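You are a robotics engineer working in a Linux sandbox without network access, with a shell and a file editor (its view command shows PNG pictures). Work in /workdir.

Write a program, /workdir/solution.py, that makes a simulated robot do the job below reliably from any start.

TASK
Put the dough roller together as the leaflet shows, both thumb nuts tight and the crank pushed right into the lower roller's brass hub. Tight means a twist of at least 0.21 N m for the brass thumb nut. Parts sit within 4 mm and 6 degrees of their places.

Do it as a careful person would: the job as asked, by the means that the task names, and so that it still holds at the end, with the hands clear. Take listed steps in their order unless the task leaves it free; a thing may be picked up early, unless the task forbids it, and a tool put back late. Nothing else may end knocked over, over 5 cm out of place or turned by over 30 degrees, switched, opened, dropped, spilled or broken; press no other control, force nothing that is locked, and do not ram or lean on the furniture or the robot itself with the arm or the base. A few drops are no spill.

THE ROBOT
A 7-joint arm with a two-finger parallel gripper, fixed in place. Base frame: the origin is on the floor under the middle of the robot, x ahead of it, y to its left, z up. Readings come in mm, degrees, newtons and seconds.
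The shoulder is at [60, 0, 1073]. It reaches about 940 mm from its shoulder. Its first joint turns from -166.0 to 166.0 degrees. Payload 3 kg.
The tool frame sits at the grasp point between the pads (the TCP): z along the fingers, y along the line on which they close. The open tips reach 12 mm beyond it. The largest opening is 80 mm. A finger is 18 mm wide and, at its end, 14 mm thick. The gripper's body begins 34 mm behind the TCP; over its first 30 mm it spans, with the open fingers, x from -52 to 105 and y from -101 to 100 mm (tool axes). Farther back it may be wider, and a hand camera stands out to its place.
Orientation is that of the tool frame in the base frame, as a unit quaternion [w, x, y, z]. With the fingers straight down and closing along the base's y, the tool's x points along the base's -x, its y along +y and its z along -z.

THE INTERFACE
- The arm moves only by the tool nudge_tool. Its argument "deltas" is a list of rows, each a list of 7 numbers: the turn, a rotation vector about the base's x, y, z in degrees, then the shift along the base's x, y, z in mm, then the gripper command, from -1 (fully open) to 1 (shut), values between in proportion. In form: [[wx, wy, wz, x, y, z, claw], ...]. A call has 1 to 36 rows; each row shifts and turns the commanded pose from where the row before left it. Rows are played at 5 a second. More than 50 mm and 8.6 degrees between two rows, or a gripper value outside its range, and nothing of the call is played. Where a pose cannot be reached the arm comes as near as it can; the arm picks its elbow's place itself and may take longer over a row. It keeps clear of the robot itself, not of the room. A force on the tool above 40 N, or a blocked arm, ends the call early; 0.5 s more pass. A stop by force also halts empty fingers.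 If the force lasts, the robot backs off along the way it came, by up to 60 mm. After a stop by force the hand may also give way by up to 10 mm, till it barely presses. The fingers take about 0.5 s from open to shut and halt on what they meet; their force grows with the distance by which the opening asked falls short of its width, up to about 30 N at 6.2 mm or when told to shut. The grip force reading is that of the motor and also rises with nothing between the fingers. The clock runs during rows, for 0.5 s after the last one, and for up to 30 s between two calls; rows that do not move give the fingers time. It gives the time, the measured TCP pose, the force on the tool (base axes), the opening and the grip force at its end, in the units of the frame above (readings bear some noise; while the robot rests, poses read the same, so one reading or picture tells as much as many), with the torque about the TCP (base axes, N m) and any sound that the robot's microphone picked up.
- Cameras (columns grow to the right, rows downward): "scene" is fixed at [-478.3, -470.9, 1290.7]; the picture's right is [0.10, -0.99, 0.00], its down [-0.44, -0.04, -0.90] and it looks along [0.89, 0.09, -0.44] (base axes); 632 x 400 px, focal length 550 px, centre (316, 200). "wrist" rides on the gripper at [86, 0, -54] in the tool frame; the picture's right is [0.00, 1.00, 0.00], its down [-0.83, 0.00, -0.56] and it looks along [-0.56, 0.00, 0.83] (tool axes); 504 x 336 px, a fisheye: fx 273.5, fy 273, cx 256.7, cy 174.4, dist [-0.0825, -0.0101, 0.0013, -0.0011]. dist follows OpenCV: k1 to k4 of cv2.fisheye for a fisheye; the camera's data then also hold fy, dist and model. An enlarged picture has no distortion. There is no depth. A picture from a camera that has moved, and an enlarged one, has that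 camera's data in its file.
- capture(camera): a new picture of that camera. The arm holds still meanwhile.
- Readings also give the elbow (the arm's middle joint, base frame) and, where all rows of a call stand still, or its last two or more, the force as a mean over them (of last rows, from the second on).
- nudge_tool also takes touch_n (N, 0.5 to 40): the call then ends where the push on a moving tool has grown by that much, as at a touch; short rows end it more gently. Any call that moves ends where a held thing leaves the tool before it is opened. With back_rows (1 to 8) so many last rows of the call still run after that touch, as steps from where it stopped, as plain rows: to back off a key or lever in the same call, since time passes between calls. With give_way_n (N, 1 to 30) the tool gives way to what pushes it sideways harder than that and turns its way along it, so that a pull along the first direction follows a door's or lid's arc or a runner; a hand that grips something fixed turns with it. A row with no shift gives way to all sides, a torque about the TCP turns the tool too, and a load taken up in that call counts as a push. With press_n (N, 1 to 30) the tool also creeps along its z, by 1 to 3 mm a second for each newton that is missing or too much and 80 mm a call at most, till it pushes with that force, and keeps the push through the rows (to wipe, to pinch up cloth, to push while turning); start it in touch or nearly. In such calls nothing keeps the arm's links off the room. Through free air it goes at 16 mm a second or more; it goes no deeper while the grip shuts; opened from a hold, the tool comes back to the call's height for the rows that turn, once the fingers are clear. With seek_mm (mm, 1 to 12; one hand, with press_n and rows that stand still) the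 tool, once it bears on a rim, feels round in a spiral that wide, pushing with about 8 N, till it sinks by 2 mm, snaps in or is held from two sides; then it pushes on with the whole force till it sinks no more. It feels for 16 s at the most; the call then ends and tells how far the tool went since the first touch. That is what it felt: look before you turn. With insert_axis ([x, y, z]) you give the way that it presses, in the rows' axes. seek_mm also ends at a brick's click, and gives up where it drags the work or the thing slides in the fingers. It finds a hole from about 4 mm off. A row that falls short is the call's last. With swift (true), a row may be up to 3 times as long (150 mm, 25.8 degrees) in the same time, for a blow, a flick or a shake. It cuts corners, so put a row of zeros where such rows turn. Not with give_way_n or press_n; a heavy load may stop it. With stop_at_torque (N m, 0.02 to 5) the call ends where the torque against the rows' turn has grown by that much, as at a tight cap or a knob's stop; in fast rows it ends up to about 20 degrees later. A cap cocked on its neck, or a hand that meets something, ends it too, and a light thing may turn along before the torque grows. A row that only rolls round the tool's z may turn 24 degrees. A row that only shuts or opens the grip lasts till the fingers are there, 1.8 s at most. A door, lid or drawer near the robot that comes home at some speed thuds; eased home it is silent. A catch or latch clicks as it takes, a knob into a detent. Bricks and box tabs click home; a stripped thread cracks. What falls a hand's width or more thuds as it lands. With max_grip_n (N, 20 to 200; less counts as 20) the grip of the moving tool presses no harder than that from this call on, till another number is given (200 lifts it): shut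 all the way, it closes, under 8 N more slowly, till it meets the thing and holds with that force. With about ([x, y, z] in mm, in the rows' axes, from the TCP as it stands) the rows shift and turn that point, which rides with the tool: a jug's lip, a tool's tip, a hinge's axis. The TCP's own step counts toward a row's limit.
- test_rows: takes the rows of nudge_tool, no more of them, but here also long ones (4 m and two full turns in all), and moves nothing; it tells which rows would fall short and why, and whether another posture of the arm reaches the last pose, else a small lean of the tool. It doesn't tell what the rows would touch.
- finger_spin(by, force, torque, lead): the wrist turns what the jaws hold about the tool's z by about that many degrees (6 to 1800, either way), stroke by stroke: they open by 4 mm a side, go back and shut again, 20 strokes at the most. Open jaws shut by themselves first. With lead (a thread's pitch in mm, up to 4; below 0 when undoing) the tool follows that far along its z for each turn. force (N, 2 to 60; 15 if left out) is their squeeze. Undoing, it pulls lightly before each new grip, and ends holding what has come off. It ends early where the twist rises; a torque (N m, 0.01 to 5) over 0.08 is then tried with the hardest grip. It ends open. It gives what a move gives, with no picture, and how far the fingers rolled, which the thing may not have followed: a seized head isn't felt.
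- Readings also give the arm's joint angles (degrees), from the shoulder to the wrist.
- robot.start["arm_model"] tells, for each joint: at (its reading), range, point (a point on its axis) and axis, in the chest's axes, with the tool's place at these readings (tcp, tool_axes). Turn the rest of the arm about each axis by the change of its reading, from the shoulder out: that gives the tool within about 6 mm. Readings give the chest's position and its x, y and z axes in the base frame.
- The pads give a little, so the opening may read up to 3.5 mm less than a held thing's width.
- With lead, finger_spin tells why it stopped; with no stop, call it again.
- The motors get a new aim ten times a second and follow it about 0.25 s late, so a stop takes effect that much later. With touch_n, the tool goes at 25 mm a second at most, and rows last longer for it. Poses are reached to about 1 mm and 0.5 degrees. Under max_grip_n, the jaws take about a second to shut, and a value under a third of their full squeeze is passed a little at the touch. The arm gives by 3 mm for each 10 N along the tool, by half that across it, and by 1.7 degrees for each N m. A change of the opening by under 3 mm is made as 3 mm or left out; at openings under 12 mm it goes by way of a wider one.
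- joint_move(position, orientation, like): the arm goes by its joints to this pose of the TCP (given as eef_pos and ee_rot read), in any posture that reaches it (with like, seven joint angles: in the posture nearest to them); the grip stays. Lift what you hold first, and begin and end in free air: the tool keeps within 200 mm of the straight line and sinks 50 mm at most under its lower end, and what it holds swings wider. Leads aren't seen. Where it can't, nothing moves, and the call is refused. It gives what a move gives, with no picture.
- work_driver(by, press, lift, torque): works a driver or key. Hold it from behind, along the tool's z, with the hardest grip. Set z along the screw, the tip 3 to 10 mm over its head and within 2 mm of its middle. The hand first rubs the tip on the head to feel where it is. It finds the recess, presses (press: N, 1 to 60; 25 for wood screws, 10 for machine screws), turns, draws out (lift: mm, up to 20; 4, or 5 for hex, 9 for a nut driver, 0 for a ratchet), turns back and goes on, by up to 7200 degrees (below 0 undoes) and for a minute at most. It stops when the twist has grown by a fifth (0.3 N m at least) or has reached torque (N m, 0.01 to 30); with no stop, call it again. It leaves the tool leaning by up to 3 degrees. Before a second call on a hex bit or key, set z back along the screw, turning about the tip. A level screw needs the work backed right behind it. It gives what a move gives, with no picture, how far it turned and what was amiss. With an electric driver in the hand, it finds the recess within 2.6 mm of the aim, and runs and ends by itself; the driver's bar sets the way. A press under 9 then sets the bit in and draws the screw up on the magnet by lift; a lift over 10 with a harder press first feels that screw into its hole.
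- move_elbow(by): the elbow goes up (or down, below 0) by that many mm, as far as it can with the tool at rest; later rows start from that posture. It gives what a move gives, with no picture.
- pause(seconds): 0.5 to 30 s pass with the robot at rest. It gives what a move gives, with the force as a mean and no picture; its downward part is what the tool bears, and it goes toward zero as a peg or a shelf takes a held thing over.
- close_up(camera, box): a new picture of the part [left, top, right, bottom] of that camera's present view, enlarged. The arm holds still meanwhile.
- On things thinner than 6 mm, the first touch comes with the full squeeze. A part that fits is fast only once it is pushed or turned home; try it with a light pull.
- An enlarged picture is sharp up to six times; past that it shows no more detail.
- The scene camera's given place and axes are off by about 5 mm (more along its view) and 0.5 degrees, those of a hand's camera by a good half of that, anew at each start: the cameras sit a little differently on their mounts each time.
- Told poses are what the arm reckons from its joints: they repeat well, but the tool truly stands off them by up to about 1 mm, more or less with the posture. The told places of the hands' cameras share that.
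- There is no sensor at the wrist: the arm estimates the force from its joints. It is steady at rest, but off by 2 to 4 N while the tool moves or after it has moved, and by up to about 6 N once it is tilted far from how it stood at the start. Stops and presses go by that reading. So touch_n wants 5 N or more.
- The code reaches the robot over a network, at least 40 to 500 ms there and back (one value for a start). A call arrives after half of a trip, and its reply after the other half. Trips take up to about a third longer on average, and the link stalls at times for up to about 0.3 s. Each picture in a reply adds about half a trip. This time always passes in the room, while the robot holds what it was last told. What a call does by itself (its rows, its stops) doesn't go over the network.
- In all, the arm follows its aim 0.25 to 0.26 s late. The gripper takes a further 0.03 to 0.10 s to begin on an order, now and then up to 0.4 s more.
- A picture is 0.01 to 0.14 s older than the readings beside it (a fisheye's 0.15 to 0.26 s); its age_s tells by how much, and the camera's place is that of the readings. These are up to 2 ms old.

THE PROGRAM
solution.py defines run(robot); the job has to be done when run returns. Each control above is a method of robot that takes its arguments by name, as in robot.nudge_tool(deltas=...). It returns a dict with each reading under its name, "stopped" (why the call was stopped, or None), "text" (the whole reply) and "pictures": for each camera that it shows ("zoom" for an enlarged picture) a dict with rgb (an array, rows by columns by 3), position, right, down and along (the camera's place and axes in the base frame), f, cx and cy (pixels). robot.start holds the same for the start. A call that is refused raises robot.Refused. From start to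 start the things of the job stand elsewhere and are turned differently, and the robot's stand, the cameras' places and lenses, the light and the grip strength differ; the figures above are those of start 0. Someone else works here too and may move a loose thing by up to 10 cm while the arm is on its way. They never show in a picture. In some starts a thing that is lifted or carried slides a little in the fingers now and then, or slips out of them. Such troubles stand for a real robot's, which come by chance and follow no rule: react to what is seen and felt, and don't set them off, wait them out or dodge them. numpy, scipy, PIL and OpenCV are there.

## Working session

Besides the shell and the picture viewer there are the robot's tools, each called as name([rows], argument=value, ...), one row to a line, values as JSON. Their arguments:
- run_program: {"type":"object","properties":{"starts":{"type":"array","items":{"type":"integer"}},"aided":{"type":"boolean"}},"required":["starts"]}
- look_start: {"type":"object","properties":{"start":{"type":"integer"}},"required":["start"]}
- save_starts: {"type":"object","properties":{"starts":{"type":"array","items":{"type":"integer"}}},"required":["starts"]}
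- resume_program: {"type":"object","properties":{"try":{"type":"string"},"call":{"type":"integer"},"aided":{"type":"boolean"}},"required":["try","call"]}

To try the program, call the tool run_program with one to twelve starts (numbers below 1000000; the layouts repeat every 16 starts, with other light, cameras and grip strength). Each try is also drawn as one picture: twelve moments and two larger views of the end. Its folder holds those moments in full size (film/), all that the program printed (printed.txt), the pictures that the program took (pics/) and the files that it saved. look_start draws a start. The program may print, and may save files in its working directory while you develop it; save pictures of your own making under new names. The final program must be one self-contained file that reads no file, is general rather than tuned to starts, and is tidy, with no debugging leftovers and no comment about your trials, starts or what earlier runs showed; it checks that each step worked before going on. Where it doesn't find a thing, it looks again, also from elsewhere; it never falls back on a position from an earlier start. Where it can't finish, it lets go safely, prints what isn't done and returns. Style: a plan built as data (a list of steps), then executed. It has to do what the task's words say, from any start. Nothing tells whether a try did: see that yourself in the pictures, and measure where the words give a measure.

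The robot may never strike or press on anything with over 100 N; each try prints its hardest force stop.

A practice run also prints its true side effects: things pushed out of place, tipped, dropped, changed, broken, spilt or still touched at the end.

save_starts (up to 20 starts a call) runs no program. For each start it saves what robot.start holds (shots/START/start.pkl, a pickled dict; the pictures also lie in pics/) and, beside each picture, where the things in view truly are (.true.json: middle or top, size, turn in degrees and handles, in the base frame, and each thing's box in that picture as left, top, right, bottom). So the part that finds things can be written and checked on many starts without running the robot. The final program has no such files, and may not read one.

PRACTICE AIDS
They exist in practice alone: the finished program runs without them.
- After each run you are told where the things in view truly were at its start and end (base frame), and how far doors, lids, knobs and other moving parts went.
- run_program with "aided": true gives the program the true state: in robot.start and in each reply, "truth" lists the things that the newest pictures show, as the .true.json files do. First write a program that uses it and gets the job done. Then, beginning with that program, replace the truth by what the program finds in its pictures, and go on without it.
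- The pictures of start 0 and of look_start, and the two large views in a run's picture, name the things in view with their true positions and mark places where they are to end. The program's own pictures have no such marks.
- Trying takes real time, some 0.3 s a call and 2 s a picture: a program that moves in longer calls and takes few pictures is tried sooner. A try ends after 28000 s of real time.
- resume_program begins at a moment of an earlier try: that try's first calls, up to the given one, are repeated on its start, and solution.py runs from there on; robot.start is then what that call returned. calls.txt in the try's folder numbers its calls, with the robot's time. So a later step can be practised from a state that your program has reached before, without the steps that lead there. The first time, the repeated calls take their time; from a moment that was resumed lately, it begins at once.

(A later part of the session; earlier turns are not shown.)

```bash
cd /workdir; wc -l src/*.py dev/*.py; cat build.sh; cat src/00_base.py src/10_shapes.py
```

```text
    81 src/00_base.py
   214 src/10_shapes.py
   196 src/20_vision.py
   155 src/30_arm.py
   104 src/35_survey.py
   300 src/40_world.py
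    38 src/60_plan.py
   324 src/70_job.py
    11 src/80_run.py
     9 dev/data.py
    17 dev/dbg.py
    51 dev/e1.py
    32 dev/e2.py
    35 dev/e3.py
    32 dev/e4.py
    34 dev/e5.py
    86 dev/e_common.py
    23 dev/g1.py
    16 dev/leaf.py
    41 dev/m1.py
    47 dev/m2.py
   123 dev/meas.py
    30 dev/off.py
    23 dev/s1.py
     3 dev/short.py
    35 dev/t_col.py
     9 dev/t_d2.py
    18 dev/t_diag.py
    19 dev/t_find.py
    15 dev/t_find2.py
    20 dev/t_map.py
    28 dev/t_plan.py
    20 dev/t_show.py
    70 dev/trace.py
    52 dev/x0.py
  2311 total
#!/bin/bash
# usage: build.sh [experiment files]
cd /workdir; cat src/*.py "$@" > solution.py; python -c "import ast;ast.parse(open('/workdir/solution.py').read())"; wc -l solution.py
"""Puts the dough roller together in the leaflet's order.

Lengths are in mm, angles in degrees, forces in N. Poses are 4 x 4 matrices. Every part has an
edge model that is fitted to pictures of the wrist camera: on the table, in the hand and in its seat.
"""
from bisect import bisect_left
from dataclasses import dataclass, replace
from functools import lru_cache

import cv2
import numpy as np
from scipy.spatial import ConvexHull, KDTree
from scipy.spatial.transform import Rotation

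# ---------------------------------------------------------------- poses

X, Y, Z = np.eye(3)


def shift(x=0.0, y=0.0, z=0.0):
    pose = np.eye(4)
    pose[:3, 3] = x, y, z
    return pose


def turn(vector):
    """The turn about a rotation vector in degrees."""
    pose = np.eye(4)
    pose[:3, :3] = cv2.Rodrigues(np.radians(np.asarray(vector, float)))[0]
    return pose


def nudged(six):
    return shift(*six[:3]) @ turn(six[3:])


def inverse(pose):
    return np.linalg.inv(pose)


def carry(pose, points):
    return np.asarray(points, float) @ pose[:3, :3].T + pose[:3, 3]


def turn_vector(pose):
    return Rotation.from_matrix(pose[:3, :3]).as_rotvec(degrees=True)


def step_between(start, goal):
    """The turn about the base's axes and the shift that lead from one pose to another."""
    return turn_vector(goal @ inverse(start)), goal[:3, 3] - start[:3, 3]


def stepped(pose, angle, offset):
    moved = turn(angle) @ pose
    moved[:3, 3] = pose[:3, 3] + offset
    return moved


def apart(one, other):
    """How far two poses differ: (mm, degrees)."""
    angle, offset = step_between(one, other)
    return np.linalg.norm(offset), np.linalg.norm(angle)


def heading(vector):
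    return np.degrees(np.arctan2(vector[1], vector[0]))


def wrapped(angle, middle=0.0, period=360.0):
    return (angle - middle + period / 2) % period - period / 2 + middle


def unit(vectors):
    return vectors / (np.linalg.norm(vectors, axis=-1, keepdims=True) + 1e-12)


def downward(yaw, pitch=0.0):
    """Fingers down; at yaw 0 the camera is on the -x side, and a pitch raises the camera."""
    return turn(yaw * Z) @ turn(180 * Y) @ turn(pitch * Y)


# ---------------------------------------------------------------- shapes


def box(xs, ys, zs):
    return np.array([(x, y, z) for x in xs for y in ys for z in zs], float)


def ring(axis, middle, radius, height, sides=48):
    angles = np.arange(sides) * 2 * np.pi / sides
    flat = np.array(middle) + radius * np.c_[np.cos(angles), np.sin(angles)]
    return np.insert(flat, axis, height, axis=1)


def rod(axis, middle, radius, ends, sides=48):
    return np.vstack([ring(axis, middle, radius, end, sides) for end in ends])


def outline(half_x, half_y, radius, z):
    """A level rectangle with rounded corners."""
    angles = np.radians([90 * corner + part for corner in range(4) for part in np.linspace(0, 90, 5)])
    signs = np.repeat([(1, 1), (-1, 1), (-1, -1), (1, -1)], 5, axis=0)
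    flat = signs * (half_x - radius, half_y - radius) + radius * np.c_[np.cos(angles), np.sin(angles)]
    return np.insert(flat, 2, z, axis=1)


def slab(half_x, half_y, radius, zs):
    return np.vstack([outline(half_x, half_y, radius, z) for z in zs])


FAR = 30.0                               # more room than this counts as free air


class Shape:
    """A union of convex solids, with points along the edges that a picture can show.

    loops are further edges, each as (corners, normal of the face that they lie in).
    shows picks the points of the solids' edges that are clear enough to be used.
    """

    def __init__(self, solids, spacing=1.0, loops=(), shows=None):
        self.solids = solids
        self.corners = np.vstack(solids)
        hulls = [ConvexHull(solid) for solid in solids]
        self.planes = [np.unique(hull.equations.round(5), axis=0) for hull in hulls]
        self.faces = np.vstack([hull.points[hull.simplices] for hull in hulls])
        edges = []
        for hull in hulls:
            normals = hull.equations[:, :3]
            for face, (corners, neighbours) in enumerate(zip(hull.simplices, hull.neighbors)):
                for k, other in enumerate(neighbours):
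                    if other > face and normals[face] @ normals[other] < 0.9999:
                        edges.append((*hull.points[np.delete(corners, k)], normals[face], normals[other]))
        rows = self._along(edges, spacing)
        points, first, second = rows[:, 0], rows[:, 2], rows[:, 3]
        self.wire = points[np.unique((points / 3).round(), axis=0, return_index=True)[1]]
        self.middle = (self.corners.min(0) + self.corners.max(0)) / 2
        self.radius = np.linalg.norm(self.corners - self.middle, axis=1).max()
        free = (self.distance(points + 0.3 * first - 0.05 * second) > 0.01) \
            & (self.distance(points + 0.3 * second - 0.05 * first) > 0.01)
        rows = rows[free & shows(points)] if shows else rows[free]
        sharp = (rows[:, 2] * rows[:, 3]).sum(1) < 0.75
        for corners, normal in loops:
            more = self._along([(a, b, normal, normal) for a, b in zip(corners, np.roll(corners, 1, 0))], spacing)
            rows, sharp = np.concatenate([rows, more]), np.r_[sharp, np.ones(len(more), bool)]
        self.points, self.tangents, self.first, self.second = rows.transpose(1, 0, 2)
        self.sharp = sharp

    @staticmethod
    def _along(edges, spacing):
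        rows = []
        for a, b, first, second in edges:
            count = max(1, round(np.linalg.norm(b - a) / spacing))
            rows += [(a + (b - a) * (k + 0.5) / count, unit(b - a), first, second) for k in range(count)]
        return np.array(rows)

    def distance(self, points):
        """A lower bound of the points' distance from the shape; below zero inside it."""
        return np.min([(points @ planes[:, :3].T + planes[:, 3]).max(1) for planes in self.planes], axis=0)

    def gap_to(self, other, pose):
        """The room between this shape and another, which stands at the pose in this one's axes."""
        room = FAR
        for one, points in ((self, carry(pose, other.wire)), (other, carry(inverse(pose), self.wire))):
            near = ((points > one.corners.min(0) - FAR) & (points < one.corners.max(0) + FAR)).all(1)
            if near.any():
                room = min(room, one.distance(points[near]).min())
        return room

    def hides(self, points, eye, margin=-0.05):
        """Which points the shape, grown by the margin, hides from the eye."""
        rays = eye - points
        hidden = np.zeros(len(points), bool)
        for planes in self.planes:
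            height = points @ planes[:, :3].T + planes[:, 3] - margin
            slope = rays @ planes[:, :3].T + 1e-9
            crossing = -height / slope
            enter = np.where(slope < 0, crossing, 0.0).max(1)
            leave = np.where(slope > 0, crossing, 1.0).min(1)
            hidden |= np.maximum(enter, 0.0) < np.minimum(leave, 1.0)
        return hidden

    def facing(self, eye):
        """The indices of the edge points that show from the eye, given in the shape's own axes."""
        rays = eye - self.points
        one, other = (rays * self.first).sum(1) > 0, (rays * self.second).sum(1) > 0
        chosen = np.flatnonzero((one != other) | (one & other & self.sharp))
        return chosen[~self.hides(self.points[chosen], eye)]


BOTH = (1, -1)
SLOT_X = 85.0                            # the uprights' middles, from the frame's middle
STUDS = ((85.0, 26.0), (-85.0, -26.0))
POST_TOP, STUD_TOP = 156.5, 182.0


def frame_shape():
    solids = [slab(112, 75, 10, (0, 22))]
    for s, stud in zip(BOTH, STUDS):
        xs = (77.15 * s, 92.85 * s)
        solids += [box(xs, (-35.8, 35.8), (22, 50)), box(xs, (-55.6, 55.6), (22, 27)),
                   box((-59.7, 59.7), (56.6 * s, 64.4 * s), (22, 27.8)),
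                   rod(2, stud, 4, (POST_TOP, STUD_TOP - 0.6), 16)]
        for t in BOTH:
            solids.append(np.vstack([box(xs, (12.55 * t, 35.8 * t), (50, POST_TOP - 2.7)),
                                     box(xs, (14.4 * t, 35.8 * t), (POST_TOP - 0.1,))]))
    return Shape(solids, 2.0, shows=lambda p: (abs(p[:, 1]) > 56) | (abs(p[:, 0]) > 95) | (p[:, 2] > 32))


def guide(height):
    """The H section that blocks and pads share."""
    return [box((8.6 * s, 12.5 * s), (-15.9, 15.9), (0, height)) for s in BOTH] \
        + [box((-8.6, 8.6), (-11.8, 11.8), (0, height))]


def block_shape():
    ears = [np.vstack([box((-12.5, 12.5), (6.45 * s, 11.95 * s), (32, 45)),
                       box((-12.5, 12.5), (7.9 * s, 11.95 * s), (46.4,))]) for s in BOTH]
    return Shape(guide(32.1) + ears, 0.7)


def roller_shape(hub):
    solids = [rod(0, (0, 0), 22.5, (-70.4, 70.4)), rod(0, (0, 0), 6, (-100, 100), 24)]
    return Shape(solids + [rod(0, (0, 0), 11.3, (99.5, HUB_END))] * hub, 1.5)


def socket_shape():
    """The hub alone, with the origin in the mouth of its square socket."""
    mouth = np.array([(0.05, 5.1 * a, 5.1 * b) for a, b in ((1, 1), (-1, 1), (-1, -1), (1, -1))])
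    return Shape([rod(0, (0, 0), 11.3, (99.5 - HUB_END, 0))], 0.5, [(mouth, X)])


def pan_shape():
    walls = [box((72.8 * s, 73.8 * s), (-50, 50), (0, 20)) for s in BOTH] \
        + [box((-69, 69), (53.9 * s, 54.9 * s), (0, 20)) for s in BOTH]
    return Shape([slab(73.8, 54.9, 6, (0, 1))] + walls, 2.0, [(outline(73.3, 54.4, 5.5, 20.2), Z)],
                 shows=lambda p: (p[:, 2] < 0.1))


def plate_shape():
    return Shape([slab(97.7, 35.9, 8, (0, 5.9)), box((-38.5, 38.5), (-6.95, 6.95), (5.9, 23.4))], 1.5,
                 [(ring(2, stud, 4.6, 6.0, 24), Z) for stud in STUDS])


def nut_shape():
    return Shape([rod(2, (0, 0), 14.3, (4, 16.8)), rod(2, (0, 0), 9, (0, 4))], 1.0,
                 [(ring(2, (0, 0), 4.3, 16.9, 32), Z)], shows=lambda p: p[:, 2] > 16)


def crank_shape():
    """The origin is the shank's tip, x runs along the shank and y towards the handle."""
    solids = [box((0, 30), (-4.7, 4.7), (-4.7, 4.7)), box((30, 34.2), (-7.4, 61.4), (-6.8, 6.8)),
              rod(0, (CRANK_THROW, 0), 8, (34.2, 82.5), 32)]
    return Shape(solids, 0.8)


def cradle_shape():
    solids = [box((75 * s, 93 * s), (-65, 65), (0, 31)) for s in BOTH]
    return Shape(solids + [box((-75, 75), (57 * s, 65 * s), (0, 12)) for s in BOTH], 3.0)


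def leaflet_shape():
    """The origin is the middle of the board's foot; it leans back towards +y."""
    return Shape([np.vstack([box((-210, 210), (0, 193), (0,)), box((-210, 210), (140, 146), (265,))])], 4.0,
                 shows=lambda p: (p[:, 1] < p[:, 2] + 1) & (p[:, 2] < 200))


@lru_cache(maxsize=None)
def fingers_shape(gap):
    solids = []
    for s in BOTH:
        inner = gap / 2
        solids += [box((-9.5, 9.5), (inner * s, (inner + 15) * s), (-10, TIP)),
                   np.vstack([box((-10, 10), ((inner + 7) * s, (inner + 16) * s), (-8,)),
                              box((-11, 11), ((inner + 11) * s, (inner + 27) * s), (-22, -36))])]
    return Shape(solids, 3.0)


def hand_shape():
    body = np.vstack([box((-20, 20), (-102, 102), (-34, -105)), rod(2, (0, 0), 32, (-90, -107), 12)])
    stalk = np.vstack([box((30,), (-6, 6), (-89, -101)), box((88,), (-6, 6), (-66, -78))])
    return Shape([body, stalk, carry(MOUNT, box((-13, 13), (-13, 13), (-26, 0))),
                  box((-53, -30), (-15, 15), (-44, -85)), box((-25, 25), (-102, 102), (-105, -148)),
                  rod(2, (0, 0), 47, (-105, -290), 12)], 3.0)


MOUNT = np.array([[0, -0.8257, -0.5641, 86], [1, 0, 0, 0], [0, -0.5641, 0.8257, -54], [0, 0, 0, 1]])
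TIP = 12.0                               # how far the finger tips reach beyond the TCP
HUB_END, CRANK_THROW = 125.2, 54.0
FRAME, BLOCK, PAD = frame_shape(), block_shape(), Shape(guide(15.7), 0.7)
DRIVE, PLAIN, CRADLE = roller_shape(True), roller_shape(False), cradle_shape()
PAN, PLATE, NUT = pan_shape(), plate_shape(), nut_shape()
CRANK, SOCKET, LEAFLET, HAND = crank_shape(), socket_shape(), leaflet_shape(), hand_shape()
```

```bash
cd /workdir; cat src/20_vision.py src/30_arm.py src/35_survey.py
```

```text
# ---------------------------------------------------------------- pictures and model fitting


class View:
    """A picture with its camera. mend is the correction of the camera's told place."""

    def __init__(self, picture, mend):
        self.rgb = np.asarray(picture["rgb"])
        self.size = np.array(self.rgb.shape[1::-1])
        self.told = shift(*picture["position"])
        left, _, right = np.linalg.svd(np.array([picture[axis] for axis in ("right", "down", "along")]).T)
        self.told[:3, :3] = left @ right
        self.mend = mend
        self.focal = np.array([picture["f"], picture.get("fy") or picture["f"]])
        self.middle = np.array([picture["cx"], picture["cy"]])
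        self.dist = picture.get("dist")
        self.image = cv2.GaussianBlur(np.sqrt(self.rgb.astype(np.float32) / 255), (0, 0), 1.0)
        self.covers = []                 # (shape, pose) of the hand and what else rides with the camera
        self.tool = self.told @ inverse(MOUNT)
        self.edge_maps = {}

    @property
    def camera(self):
        return self.told @ self.mend

    @property
    def eye(self):
        return self.camera[:3, 3]

    def project(self, points, camera=None):
        local = carry(inverse(self.camera if camera is None else camera), points)
        if self.dist is None:
            return self.middle + self.focal * local[..., :2] / np.maximum(local[..., 2:], 1.0)
        reach = np.linalg.norm(local[..., :2], axis=-1, keepdims=True) + 1e-9
        angle = np.minimum(np.arctan2(reach, local[..., 2:]), 1.4)
        bent = angle * np.polyval([*self.dist[::-1], 1], angle ** 2)
        return self.middle + self.focal * bent * local[..., :2] / reach

    def inside(self, pixels, border=6):
        return ((pixels > border) & (pixels < self.size - border)).all(-1)

    def scale(self, points):
        """Pixels per mm at these points."""
        return self.focal[0] / np.linalg.norm(points - self.eye, axis=-1)

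    def silhouette(self, shape, pose, border):
        """The pixels that a shape covers, with a border of that many round it."""
        mask, share = np.zeros(self.size[::-1], np.uint8), np.arange(6)[:, None] / 6
        rims = shape.faces[:, :, None] * (1 - share) + np.roll(shape.faces, -1, 1)[:, :, None] * share
        for rim in self.project(carry(pose, rims.reshape(-1, 18, 3))).round().astype(np.int32):
            cv2.fillPoly(mask, [rim], 1)
        return cv2.dilate(mask, cv2.getStructuringElement(cv2.MORPH_ELLIPSE, (2 * border + 1,) * 2)) > 0

    def edges(self, shape, pose, others=(), most=500):
        """The shape's edge points that this picture shows, and the edges' directions, in its own axes."""
        chosen = shape.facing(carry(inverse(pose), self.eye))
        chosen = chosen[self.inside(self.project(carry(pose, shape.points[chosen])))]
        chosen = chosen[np.linspace(0, len(chosen) - 1, min(len(chosen), 2 * most)).astype(int)]
        for margin, group in ((1.0, self.covers), (-0.3, others)):
            for other, place in group:
                back = inverse(place)
                points = carry(back @ pose, shape.points[chosen])
                chosen = chosen[~other.hides(points, carry(back, self.eye), margin)]
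        chosen = chosen[np.linspace(0, len(chosen) - 1, min(len(chosen), most)).astype(int)]
        return shape.points[chosen], shape.tangents[chosen]

    def across(self, points, tangents):
        """Where edge points lie in the picture, and the unit vectors across the edges there."""
        pixels = self.project(points)
        along = unit(self.project(points + 0.05 * tangents) - pixels)
        return pixels, along[..., ::-1] * (-1, 1)

    def nearest_edges(self, pixels, normals, reach):
        """How far along each normal the likeliest edge lies, in pixels, and how clear it is (0 to 1)."""
        offsets = np.arange(-np.ceil(reach) - 1, np.ceil(reach) + 1.1, 0.5)
        profile = 0.0
        for side in (-2, 0, 2):
            at = (pixels + side * normals[:, ::-1] * (1, -1))[:, None] + offsets[:, None] * normals[:, None]
            profile = profile + cv2.remap(self.image, at.astype(np.float32), None, cv2.INTER_LINEAR,
                                          borderMode=cv2.BORDER_REPLICATE) / 3
        change = np.linalg.norm(profile[:, 2:] - profile[:, :-2], axis=2)
        before, at, after, offsets = change[:, :-2], change[:, 1:-1], change[:, 2:], offsets[2:-2]
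        merit = np.where((at > before) & (at >= after), np.sqrt(at) * np.exp(-(offsets / reach) ** 2), 0)
        best = np.arange(len(pixels)), merit.argmax(1)
        bend = np.minimum(before[best] - 2 * at[best] + after[best], -1e-9)
        found = offsets[best[1]] + np.clip(0.25 * (before[best] - after[best]) / bend, -0.5, 0.5)
        return found, np.where(merit[best] > 0, np.clip((at[best] - 0.004) / 0.015, 0, 1), 0)

    def edginess(self, pixels, normals, reach):
        """How clear an edge with each normal lies within reach of each pixel (0 to 1)."""
        if reach not in self.edge_maps:
            right, down = (cv2.Sobel(self.image, -1, dx, 1 - dx, scale=1 / 8) for dx in (1, 0))
            change = [np.linalg.norm(right * np.cos(a) + down * np.sin(a), axis=2) for a in np.arange(8) * np.pi / 8]
            disc = cv2.getStructuringElement(cv2.MORPH_ELLIPSE, (2 * reach - 1,) * 2)
            clear = [np.tanh(np.maximum(change[k] - 1.5 * change[k - 4] - 0.002, 0) / 0.015) for k in range(8)]
            self.edge_maps[reach] = np.array([cv2.GaussianBlur(cv2.dilate(one.astype(np.float32), disc), (0, 0),
                                                               0.5 * reach) for one in clear])
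        way = np.rint(np.arctan2(normals[:, 1], normals[:, 0]) * 8 / np.pi).astype(int) % 8
        at = np.clip(np.rint(pixels).astype(int), 0, self.size - 1)
        return self.edge_maps[reach][way, at[..., 1], at[..., 0]]


@dataclass
class Fit:
    pose: np.ndarray
    support: float                       # the share of the model's edge points that lie on an edge of the picture
    count: int                           # how many edge points were in view


def fit(shape, pose, views, slack, reaches=(3, 2, 1.2, 0.7, 0.5), others=(), pivot=None, mend_slack=None):
    """Moves the pose till the shape's edges lie on those of the pictures.

    slack is the expected error of the pose along and about the pivot's axes (by default its own).
    With mend_slack the cameras' common correction is fitted too.
    """
    pivot = pose if pivot is None else pivot
    slack = np.r_[slack, np.zeros(6) if mend_slack is None else mend_slack]
    free = np.flatnonzero(slack)
    state, rest, mend = np.zeros(12), inverse(pivot) @ pose, views[0].mend.copy()

    def placed(values):
        return pivot @ nudged(values[:6]) @ rest

    def misses(values):
        here, mended = placed(values), mend @ nudged(values[6:])
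        return np.concatenate([((view.project(carry(here, points), view.told @ mended) - seen) * normals).sum(1)
                               for view, points, seen, normals in matches])

    support, count = 0.0, 0
    for reach in reaches:
        matches, weights, grains = [], [], []
        here = placed(state)
        for view in views:
            points, tangents = view.edges(shape, here, others)
            if len(points) > 5:
                pixels, normals = view.across(carry(here, points), tangents @ here[:3, :3].T)
                scale = view.scale(carry(here, points))
                found, clear = view.nearest_edges(pixels, normals, max(2.0, reach * np.median(scale)))
                matches.append((view, points, pixels + found[:, None] * normals, normals / scale[:, None]))
                weights.append(clear)
                grains.append(1 / scale)
        if not matches:
            return Fit(pose, 0.0, 0)
        weights, grains, miss = np.concatenate(weights), np.concatenate(grains), misses(state)
        slopes = np.array([(misses(state + 0.01 * np.eye(12)[k]) - miss) / 0.01 for k in free]).T
        change, left = np.zeros(len(free)), miss
        width = np.maximum(0.35 * reach, 0.6 * grains)
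        for _ in range(8):
            pull = weights / (1 + (left / width) ** 2) / width ** 2 / 12
            change = -np.linalg.solve(slopes.T @ (slopes * pull[:, None]) + np.diag(slack[free] ** -2.0),
                                      slopes.T @ (pull * miss) + state[free] / slack[free] ** 2)
            left = miss + slopes @ change
        state[free] += change
        if mend_slack is not None:
            views[0].mend[:] = mend @ nudged(state[6:])
        support, count = np.mean(weights * (abs(left) < np.maximum(0.4, grains))), len(left)
    return Fit(placed(state), support, count)


def lattice(spans, step):
    """All points of a grid round zero that reaches as far as the spans."""
    axes = [step * np.arange(-(span // step), span // step + 1) for span in spans]
    return np.array(np.meshgrid(*axes)).reshape(len(axes), -1).T


def locate(shape, pose, views, spans, others=(), pivot=None, step=1.0, tries=3):
    """Finds a shape that may be off its pose by the spans, along and about the pivot's axes.

    The default pivot is the shape's middle with the base's axes. The likeliest poses of a grid are fitted.
    """
    pivot = shift(*carry(pose, shape.middle)) if pivot is None else pivot
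    spans, rest = np.array(spans, float), inverse(pivot) @ pose
    offsets = lattice(spans[:3], step) @ pivot[:3, :3].T
    guesses = []
    for angles in lattice(spans[3:], np.degrees(2 * step / shape.radius)):
        turned = pivot @ turn(angles) @ rest
        scores = []
        for view in views:
            points, tangents = view.edges(shape, turned, others, most=150)
            if len(points) > 5:
                points = carry(turned, points)
                _, normals = view.across(points, tangents @ turned[:3, :3].T)
                reach = max(1, round(0.6 * step * view.scale(pivot[:3, 3])))
                scores.append(view.edginess(view.project(points + offsets[:, None]), normals, reach))
        if scores:
            scores = np.hstack(scores).mean(1)
            guesses += [(scores[k], shift(*offsets[k]) @ turned) for k in np.argsort(-scores)[:12]]
    starts = []
    for _, guess in sorted(guesses, key=lambda one: -one[0]):
        corners = carry(guess, shape.corners)
        if len(starts) < tries and all(abs(corners - carry(one, shape.corners)).max() > 2.5 * step for one in starts):
            starts.append(guess)
    reaches = [reach for reach in (6, 4, 2.5, 1.6, 1.0, 0.7, 0.5, 0.5) if reach < 2 * step]
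    fits = [fit(shape, start, views, np.minimum(spans / 2, 5), reaches, others, pivot) for start in starts]
    return max(fits, key=lambda one: one.support, default=Fit(pose, 0.0, 0))

# ---------------------------------------------------------------- the arm and its camera

OPEN = 80.0
ARM_RADIUS = 52.0


def attitude(pose):
    """Splits a tool's orientation into its yaw and its lean (a level rotation vector)."""
    axis = np.cross(-Z, pose[:3, 2])
    lean = unit(axis) * np.degrees(np.arctan2(np.linalg.norm(axis), -pose[2, 2]))
    return heading(-(turn(-lean) @ pose)[:3, 0]), lean


class Arm:
    def __init__(self, robot):
        self.robot = robot
        self.claw = -1.0
        self.mend = np.eye(4)
        self.lens = View(robot.start["pictures"]["wrist"], self.mend)
        self.note(robot.start)
        model = robot.start["arm_model"]
        self.home, self.home_pose, self.limits = np.array(model["at"]), self.pose, np.array(model["range"])
        self.pivots = np.array(model["point"]) + robot.start["chest position"]
        self.axes = unit(np.array(model["axis"]))
        self.shoulder = self.pivots[0]

    def note(self, reply, meant=None):
        """Takes in a reply. aim follows the commanded pose, drawn a little towards the measured one."""
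        self.reply = reply
        w, x, y, z = reply["ee_rot"]
        self.pose = shift(*reply["eef_pos"])
        self.pose[:3, :3] = Rotation.from_quat([x, y, z, w]).as_matrix()
        self.gap = reply["finger_gap"]
        self.force = np.array(reply["ft_force"], float)
        self.aim = self.pose
        if meant is not None and not reply["stopped"]:
            angle, offset = step_between(meant, self.pose)
            if np.linalg.norm(offset) < 1.5 and np.linalg.norm(angle) < 0.7:
                self.aim = stepped(meant, 0.25 * angle, 0.25 * offset)
        return reply

    def rows(self, start, goals, mm=45.0, degrees=8.0):
        rows = []
        for goal in goals:
            angle, offset = step_between(start, goal)
            count = int(max(1, np.ceil(np.linalg.norm(offset) / mm), np.ceil(np.linalg.norm(angle) / degrees)))
            rows += [[*map(float, np.r_[angle, offset] / count), self.claw]] * count
            start = goal
        return rows

    def play(self, rows, **options):
        """Plays rows in as many calls as it takes; tells why they were stopped, if they were."""
        for first in range(0, len(rows), 36):
            part, meant = rows[first:first + 36], self.aim
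            for row in part:
                meant = stepped(meant, row[:3], row[3:6])
            if self.note(self.robot.nudge_tool(deltas=part, **options), meant)["stopped"]:
                break
        return self.reply["stopped"]

    def still(self, count=1):
        return [[0.0] * 6 + [self.claw]] * count

    def go(self, *goals, mm=45.0, degrees=8.0, **options):
        return self.play(self.rows(self.aim, goals, mm, degrees), **options)

    def settle(self, goal, mm=0.3, axes=(X, Y), tries=4):
        """In free air: goes to the goal, then shifts on till the measured place is right along these axes."""
        self.go(goal)
        if apart(self.pose, goal)[1] > 0.6:
            self.go(goal)
        for _ in range(tries):
            miss = np.array(axes) @ (goal[:3, 3] - self.pose[:3, 3])
            if not mm < np.linalg.norm(miss) < 3:
                break
            self.go(shift(*(0.8 * miss @ np.array(axes))) @ self.aim)

    def open_to(self, width, **options):
        self.claw = float(np.clip(1 - 2 * width / OPEN, -1, 1))
        self.play(self.still(2), **options)

    def polar(self, pose):
        """Radius, bearing and height of the TCP, the yaw that the wrist can take there, and the lean."""
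        offset = pose[:3, 3] - self.shoulder
        bearing = heading(offset)
        yaw, lean = attitude(pose)
        return np.array([np.hypot(*offset[:2]), bearing, pose[2, 3], wrapped(yaw - bearing, 45), *lean[:2]])

    def arc(self, start, goal):
        """Poses that lead round the shoulder from start to goal, turning the wrist the way that it can."""
        a, b = self.polar(start), self.polar(goal)
        length = np.linalg.norm((b - a)[:3] * (1, np.radians(max(a[0], b[0])), 1))
        angle = abs(b[1] + b[3] - a[1] - a[3]) + np.linalg.norm(b[4:] - a[4:])
        poses = []
        for radius, bearing, z, yaw, *lean in np.linspace(a, b, int(max(length / 44, angle / 7.9)) + 2)[1:]:
            x, y, _ = self.shoulder + carry(turn(bearing * Z), radius * X)
            poses.append(shift(x, y, z) @ turn([*lean, 0]) @ downward(bearing + yaw))
        return poses

    def links(self, angles):
        """The joints' points and axes, and the tool's pose, at these joint angles."""
        moved, pivots, axes = np.eye(4), [], []
        for pivot, axis, change in zip(self.pivots, self.axes, angles - self.home):
            pivots.append(carry(moved, pivot))
            axes.append(moved[:3, :3] @ axis)
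            joint = turn(change * axis)
            joint[:3, 3] = pivot - joint[:3, :3] @ pivot
            moved = moved @ joint
        return np.array(pivots), np.array(axes), moved @ self.home_pose

    def posture(self, goal):
        """With the elbow up: the degrees that the joints have to spare at this pose (below zero if it is
        out of reach), and the middles of balls that hold the wrist and the forearm."""
        _, bearing, _, yaw, _, _ = self.polar(goal)
        usual = np.array([bearing, 20, 0, 125, 0, 40, -yaw])
        ease = np.array([1, 1, 0.3, 1, 0.6, 1, 1])
        angles = usual.copy()
        for _ in range(12):
            pivots, axes, pose = self.links(angles)
            angle, offset = step_between(pose, goal)
            miss = np.r_[offset / 8, angle]
            if np.linalg.norm(miss) < 0.1:
                break
            slopes = np.hstack([np.radians(np.cross(axes, pose[:3, 3] - pivots)) / 8, axes]).T * ease
            change = ease * (slopes.T @ np.linalg.solve(slopes @ slopes.T + 1e-3 * np.eye(6), miss))
            angles = angles + change * min(1, 25 / abs(change).max())
        spare = min((angles - self.limits[:, 0]).min(), (self.limits[:, 1] - angles).min(), angles[3] - 45,
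                    100 - abs(angles[4]))
        middles = [pivots[5] + along * (pivots[3] - pivots[5]) + aside * axes[5]
                   for along in (0, 0.15, 0.3, 0.5) for aside in (-80, -40, 0, 40, 80)]
        return spare if np.linalg.norm(miss) < 0.3 else -1.0, np.array(middles)

    def look(self, points=None, border=5.0):
        """A wrist picture: the whole view, or an enlarged one that holds these points and a border round them."""
        if points is None:
            picture = self.robot.capture(camera="wrist")["pictures"]["wrist"]
        else:
            points = np.vstack([points + border * way for way in (X, -X, Y, -Y, Z, -Z)])
            pixels = self.lens.project(points, self.pose @ MOUNT @ self.mend)
            low = np.clip(pixels.min(0) - 4, 0, self.lens.size - 24)
            high = np.clip(pixels.max(0) + 4, low + 24, self.lens.size)
            reply = self.robot.close_up(camera="wrist", box=[int(v) for v in (*low, *high)])
            picture = reply["pictures"]["zoom"]
        view = View(picture, self.mend)
        view.covers = [(fingers_shape(round(self.gap)), view.tool)]
        return view


def aimed(target, yaw, pitch, distance):
    """The tool pose whose camera looks straight at the target from that far."""
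    camera = downward(yaw, pitch) @ MOUNT
    camera[:3, 3] = target - distance * camera[:3, 2]
    return camera @ inverse(MOUNT)



# ---------------------------------------------------------------- finding things by their colours

TABLE, WOOD, GREEN, PALE, BRASS, BLACK, RED, TAKEN = range(8)
# log(red / green), log(green / blue) and log(brightness) as against the table's, then their spreads
TINTS = np.array([(0, 0, 0, 0.07, 0.05, 0.4), (-0.19, 0.28, 0.15, 0.08, 0.09, 0.4), (-0.82, 0.04, -0.2, 0.16, 0.1, 0.4),
                  (-0.37, -0.04, 0.35, 0.08, 0.06, 0.28), (-0.12, 0.85, -0.1, 0.15, 0.22, 0.5),
                  (-0.38, -0.11, -0.48, 0.09, 0.05, 0.22), (0.42, 0, 0, 0.12, 0.07, 0.4)], np.float32)
TABLE_TINT = (0.45, 0.15)
SMALL = 35.0                             # the colours of a thing with a smaller radius don't tell how it is turned


def colours_of(rgb):
    """For each pixel, how likely each of the colours is."""
    red, green, blue = np.log(cv2.GaussianBlur(rgb.astype(np.float32), (0, 0), 0.8) + 6).transpose(2, 0, 1)
    tints = np.dstack([red - green, green - blue, (red + green + blue) / 3])
    table = np.array([*TABLE_TINT, 4.6])
    for window in (0.14, 0.1, 0.07, 0.05):
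        chosen = tints[(abs(tints[..., :2] - table[:2]) < window).all(2)]
        table = np.median(chosen, axis=0) if len(chosen) > 1500 else table
    misfit = ((((tints - table)[:, :, None] - TINTS[:, :3]) / TINTS[:, 3:]) ** 2).sum(3)
    odds = (1 + misfit / 6) ** -5
    odds = np.dstack([odds, np.full(red.shape, 1e-3)])
    return (odds / odds.sum(2, keepdims=True)).astype(np.float32)


def places_within(corners, step, margin=0.0):
    """The points of a level grid that lie inside a convex outline."""
    places = lattice(np.ptp(corners, axis=0) / 2, step) + (corners.min(0) + corners.max(0)) / 2
    sides = ConvexHull(corners).equations
    return places[(places @ sides[:, :2].T + sides[:, 2]).max(1) < -margin]


class Survey:
    """Wide pictures of the table, in which one thing after another is found and then blanked out."""

    def __init__(self, views, table, shoulder):
        self.views, self.table = views, table
        self.colours = [colours_of(view.rgb) for view in views]
        for view, colours in zip(views, self.colours):
            rows, columns = np.indices(colours.shape[:2])
            colours[np.hypot(columns - view.middle[0], rows - view.middle[1]) > 0.93 * view.focal[0]] = 0
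            colours[view.silhouette(*view.covers[0], 8) | (rows > 0.88 * len(rows))] = 0
            colours[[0, -1]] = colours[:, [0, -1]] = 0
        cells = lattice((1000, 1000), 10) + shoulder[:2]
        mask = self.share(self.at_height(cells)[:, None], [TABLE]).reshape(201, 201) > 0.6
        _, labels, sizes, _ = cv2.connectedComponentsWithStats(cv2.erode(mask.astype(np.uint8), None))
        top = cells[labels.ravel() == 1 + sizes[1:, -1].argmax()] if mask.sum() > 400 else cells
        self.ground = top[ConvexHull(top).vertices]

    def at_height(self, places):
        return np.insert(places, 2, self.table, axis=-1)

    def share(self, points, colours):
        """For each set of points, the share that the pictures show in one of these colours. Near views count more."""
        found, seen = 0.0, 0.0
        for view, shown in zip(self.views, self.colours):
            columns, rows = np.moveaxis(np.clip(view.project(points) + 0.5, 0, view.size - 1).astype(int), -1, 0)
            mean = shown[rows, columns].mean(1) * view.scale(points.mean(1))[:, None] ** 3
            found, seen = found + mean[:, colours].sum(1), seen + mean.sum(1)
        return found / (seen + 0.03)

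    def blank(self, thing):
        """Takes a found thing out of the pictures."""
        own = [colour for colour, _ in thing.kind.looks]
        others = ~np.isin(range(8), own) & (TABLE not in own)
        for view, shown in zip(self.views, self.colours):
            covered = view.silhouette(thing.shape, thing.pose, 2)
            kept = shown * others
            # Another colour only counts as something else in front of the thing where it fills a patch.
            patch = cv2.morphologyEx(kept.sum(2), cv2.MORPH_OPEN, np.ones((7, 7))) > 0.6
            gone = covered & ~patch
            shown[gone] = 0.3 * shown[gone].sum(1, keepdims=True) * np.eye(8)[TAKEN]

    def likeliest(self, kind, rest):
        """The pose on the table at which a kind's colours match best, and how well (0 to 1)."""
        colours, shape = [colour for colour, _ in kind.looks], kind.shape
        middle = carry(rest, kind.looks[0][1]).mean(0)
        rest, step = shift(*(-middle * (1, 1, 0))) @ rest, np.clip(shape.radius / 12, 4, 10)
        main = carry(rest, kind.looks[0][1])
        footprint, ways = carry(rest, shape.corners) * (1, 1, 0), ring(2, (0, 0), 1, 0, 8)
        rim = footprint[(footprint @ ways.T).argmax(0)] + 8 * ways
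        rim = np.vstack([rim, (rim + np.roll(rim, 1, 0)) / 2])
        places = self.at_height(places_within(self.ground, step, shape.radius / 3 - 10))
        showing = places[self.share(places[:, None] + middle[2] * Z, colours[:1]) > 0.25]
        hollow = np.linalg.norm(main[:, :2], axis=1).min()
        places = places[KDTree(showing).query(places, distance_upper_bound=hollow + 1)[0] < np.inf]
        yaws = np.arange(0, 360, np.degrees(2 * step / shape.radius)) if shape.radius > SMALL else (0, 45)
        few = main[np.linspace(0, len(main) - 1, 6).astype(int)]
        guesses = [(np.zeros(1), SAME, np.zeros((1, 3)))]
        for yaw in yaws if len(places) else ():
            turned = turn(yaw * Z)
            rough = self.share(places[:, None] + carry(turned, few), colours[:1])
            chosen = places[np.argsort(-rough)[:400]]
            if TABLE in colours:
                rough *= self.share(places[:, None] + carry(turned @ rest, kind.looks[-1][1][::3]), [TABLE])
                chosen = places[np.argsort(-rough)[:100]]
            inside = [self.share(chosen[:, None] + carry(turned @ rest, points), [colour])
                      for colour, points in kind.looks]
            outside = self.share(chosen[:, None] + carry(turned, rim), colours[:1]) * (TABLE not in colours)
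            guesses.append((np.prod(inside, axis=0) ** (1 / len(inside)) * (1 - 0.8 * outside), turned, chosen))
        scores, turned, chosen = max(guesses, key=lambda guess: guess[0].max())
        return scores.max(), shift(*chosen[scores.argmax()]) @ turned @ rest
```

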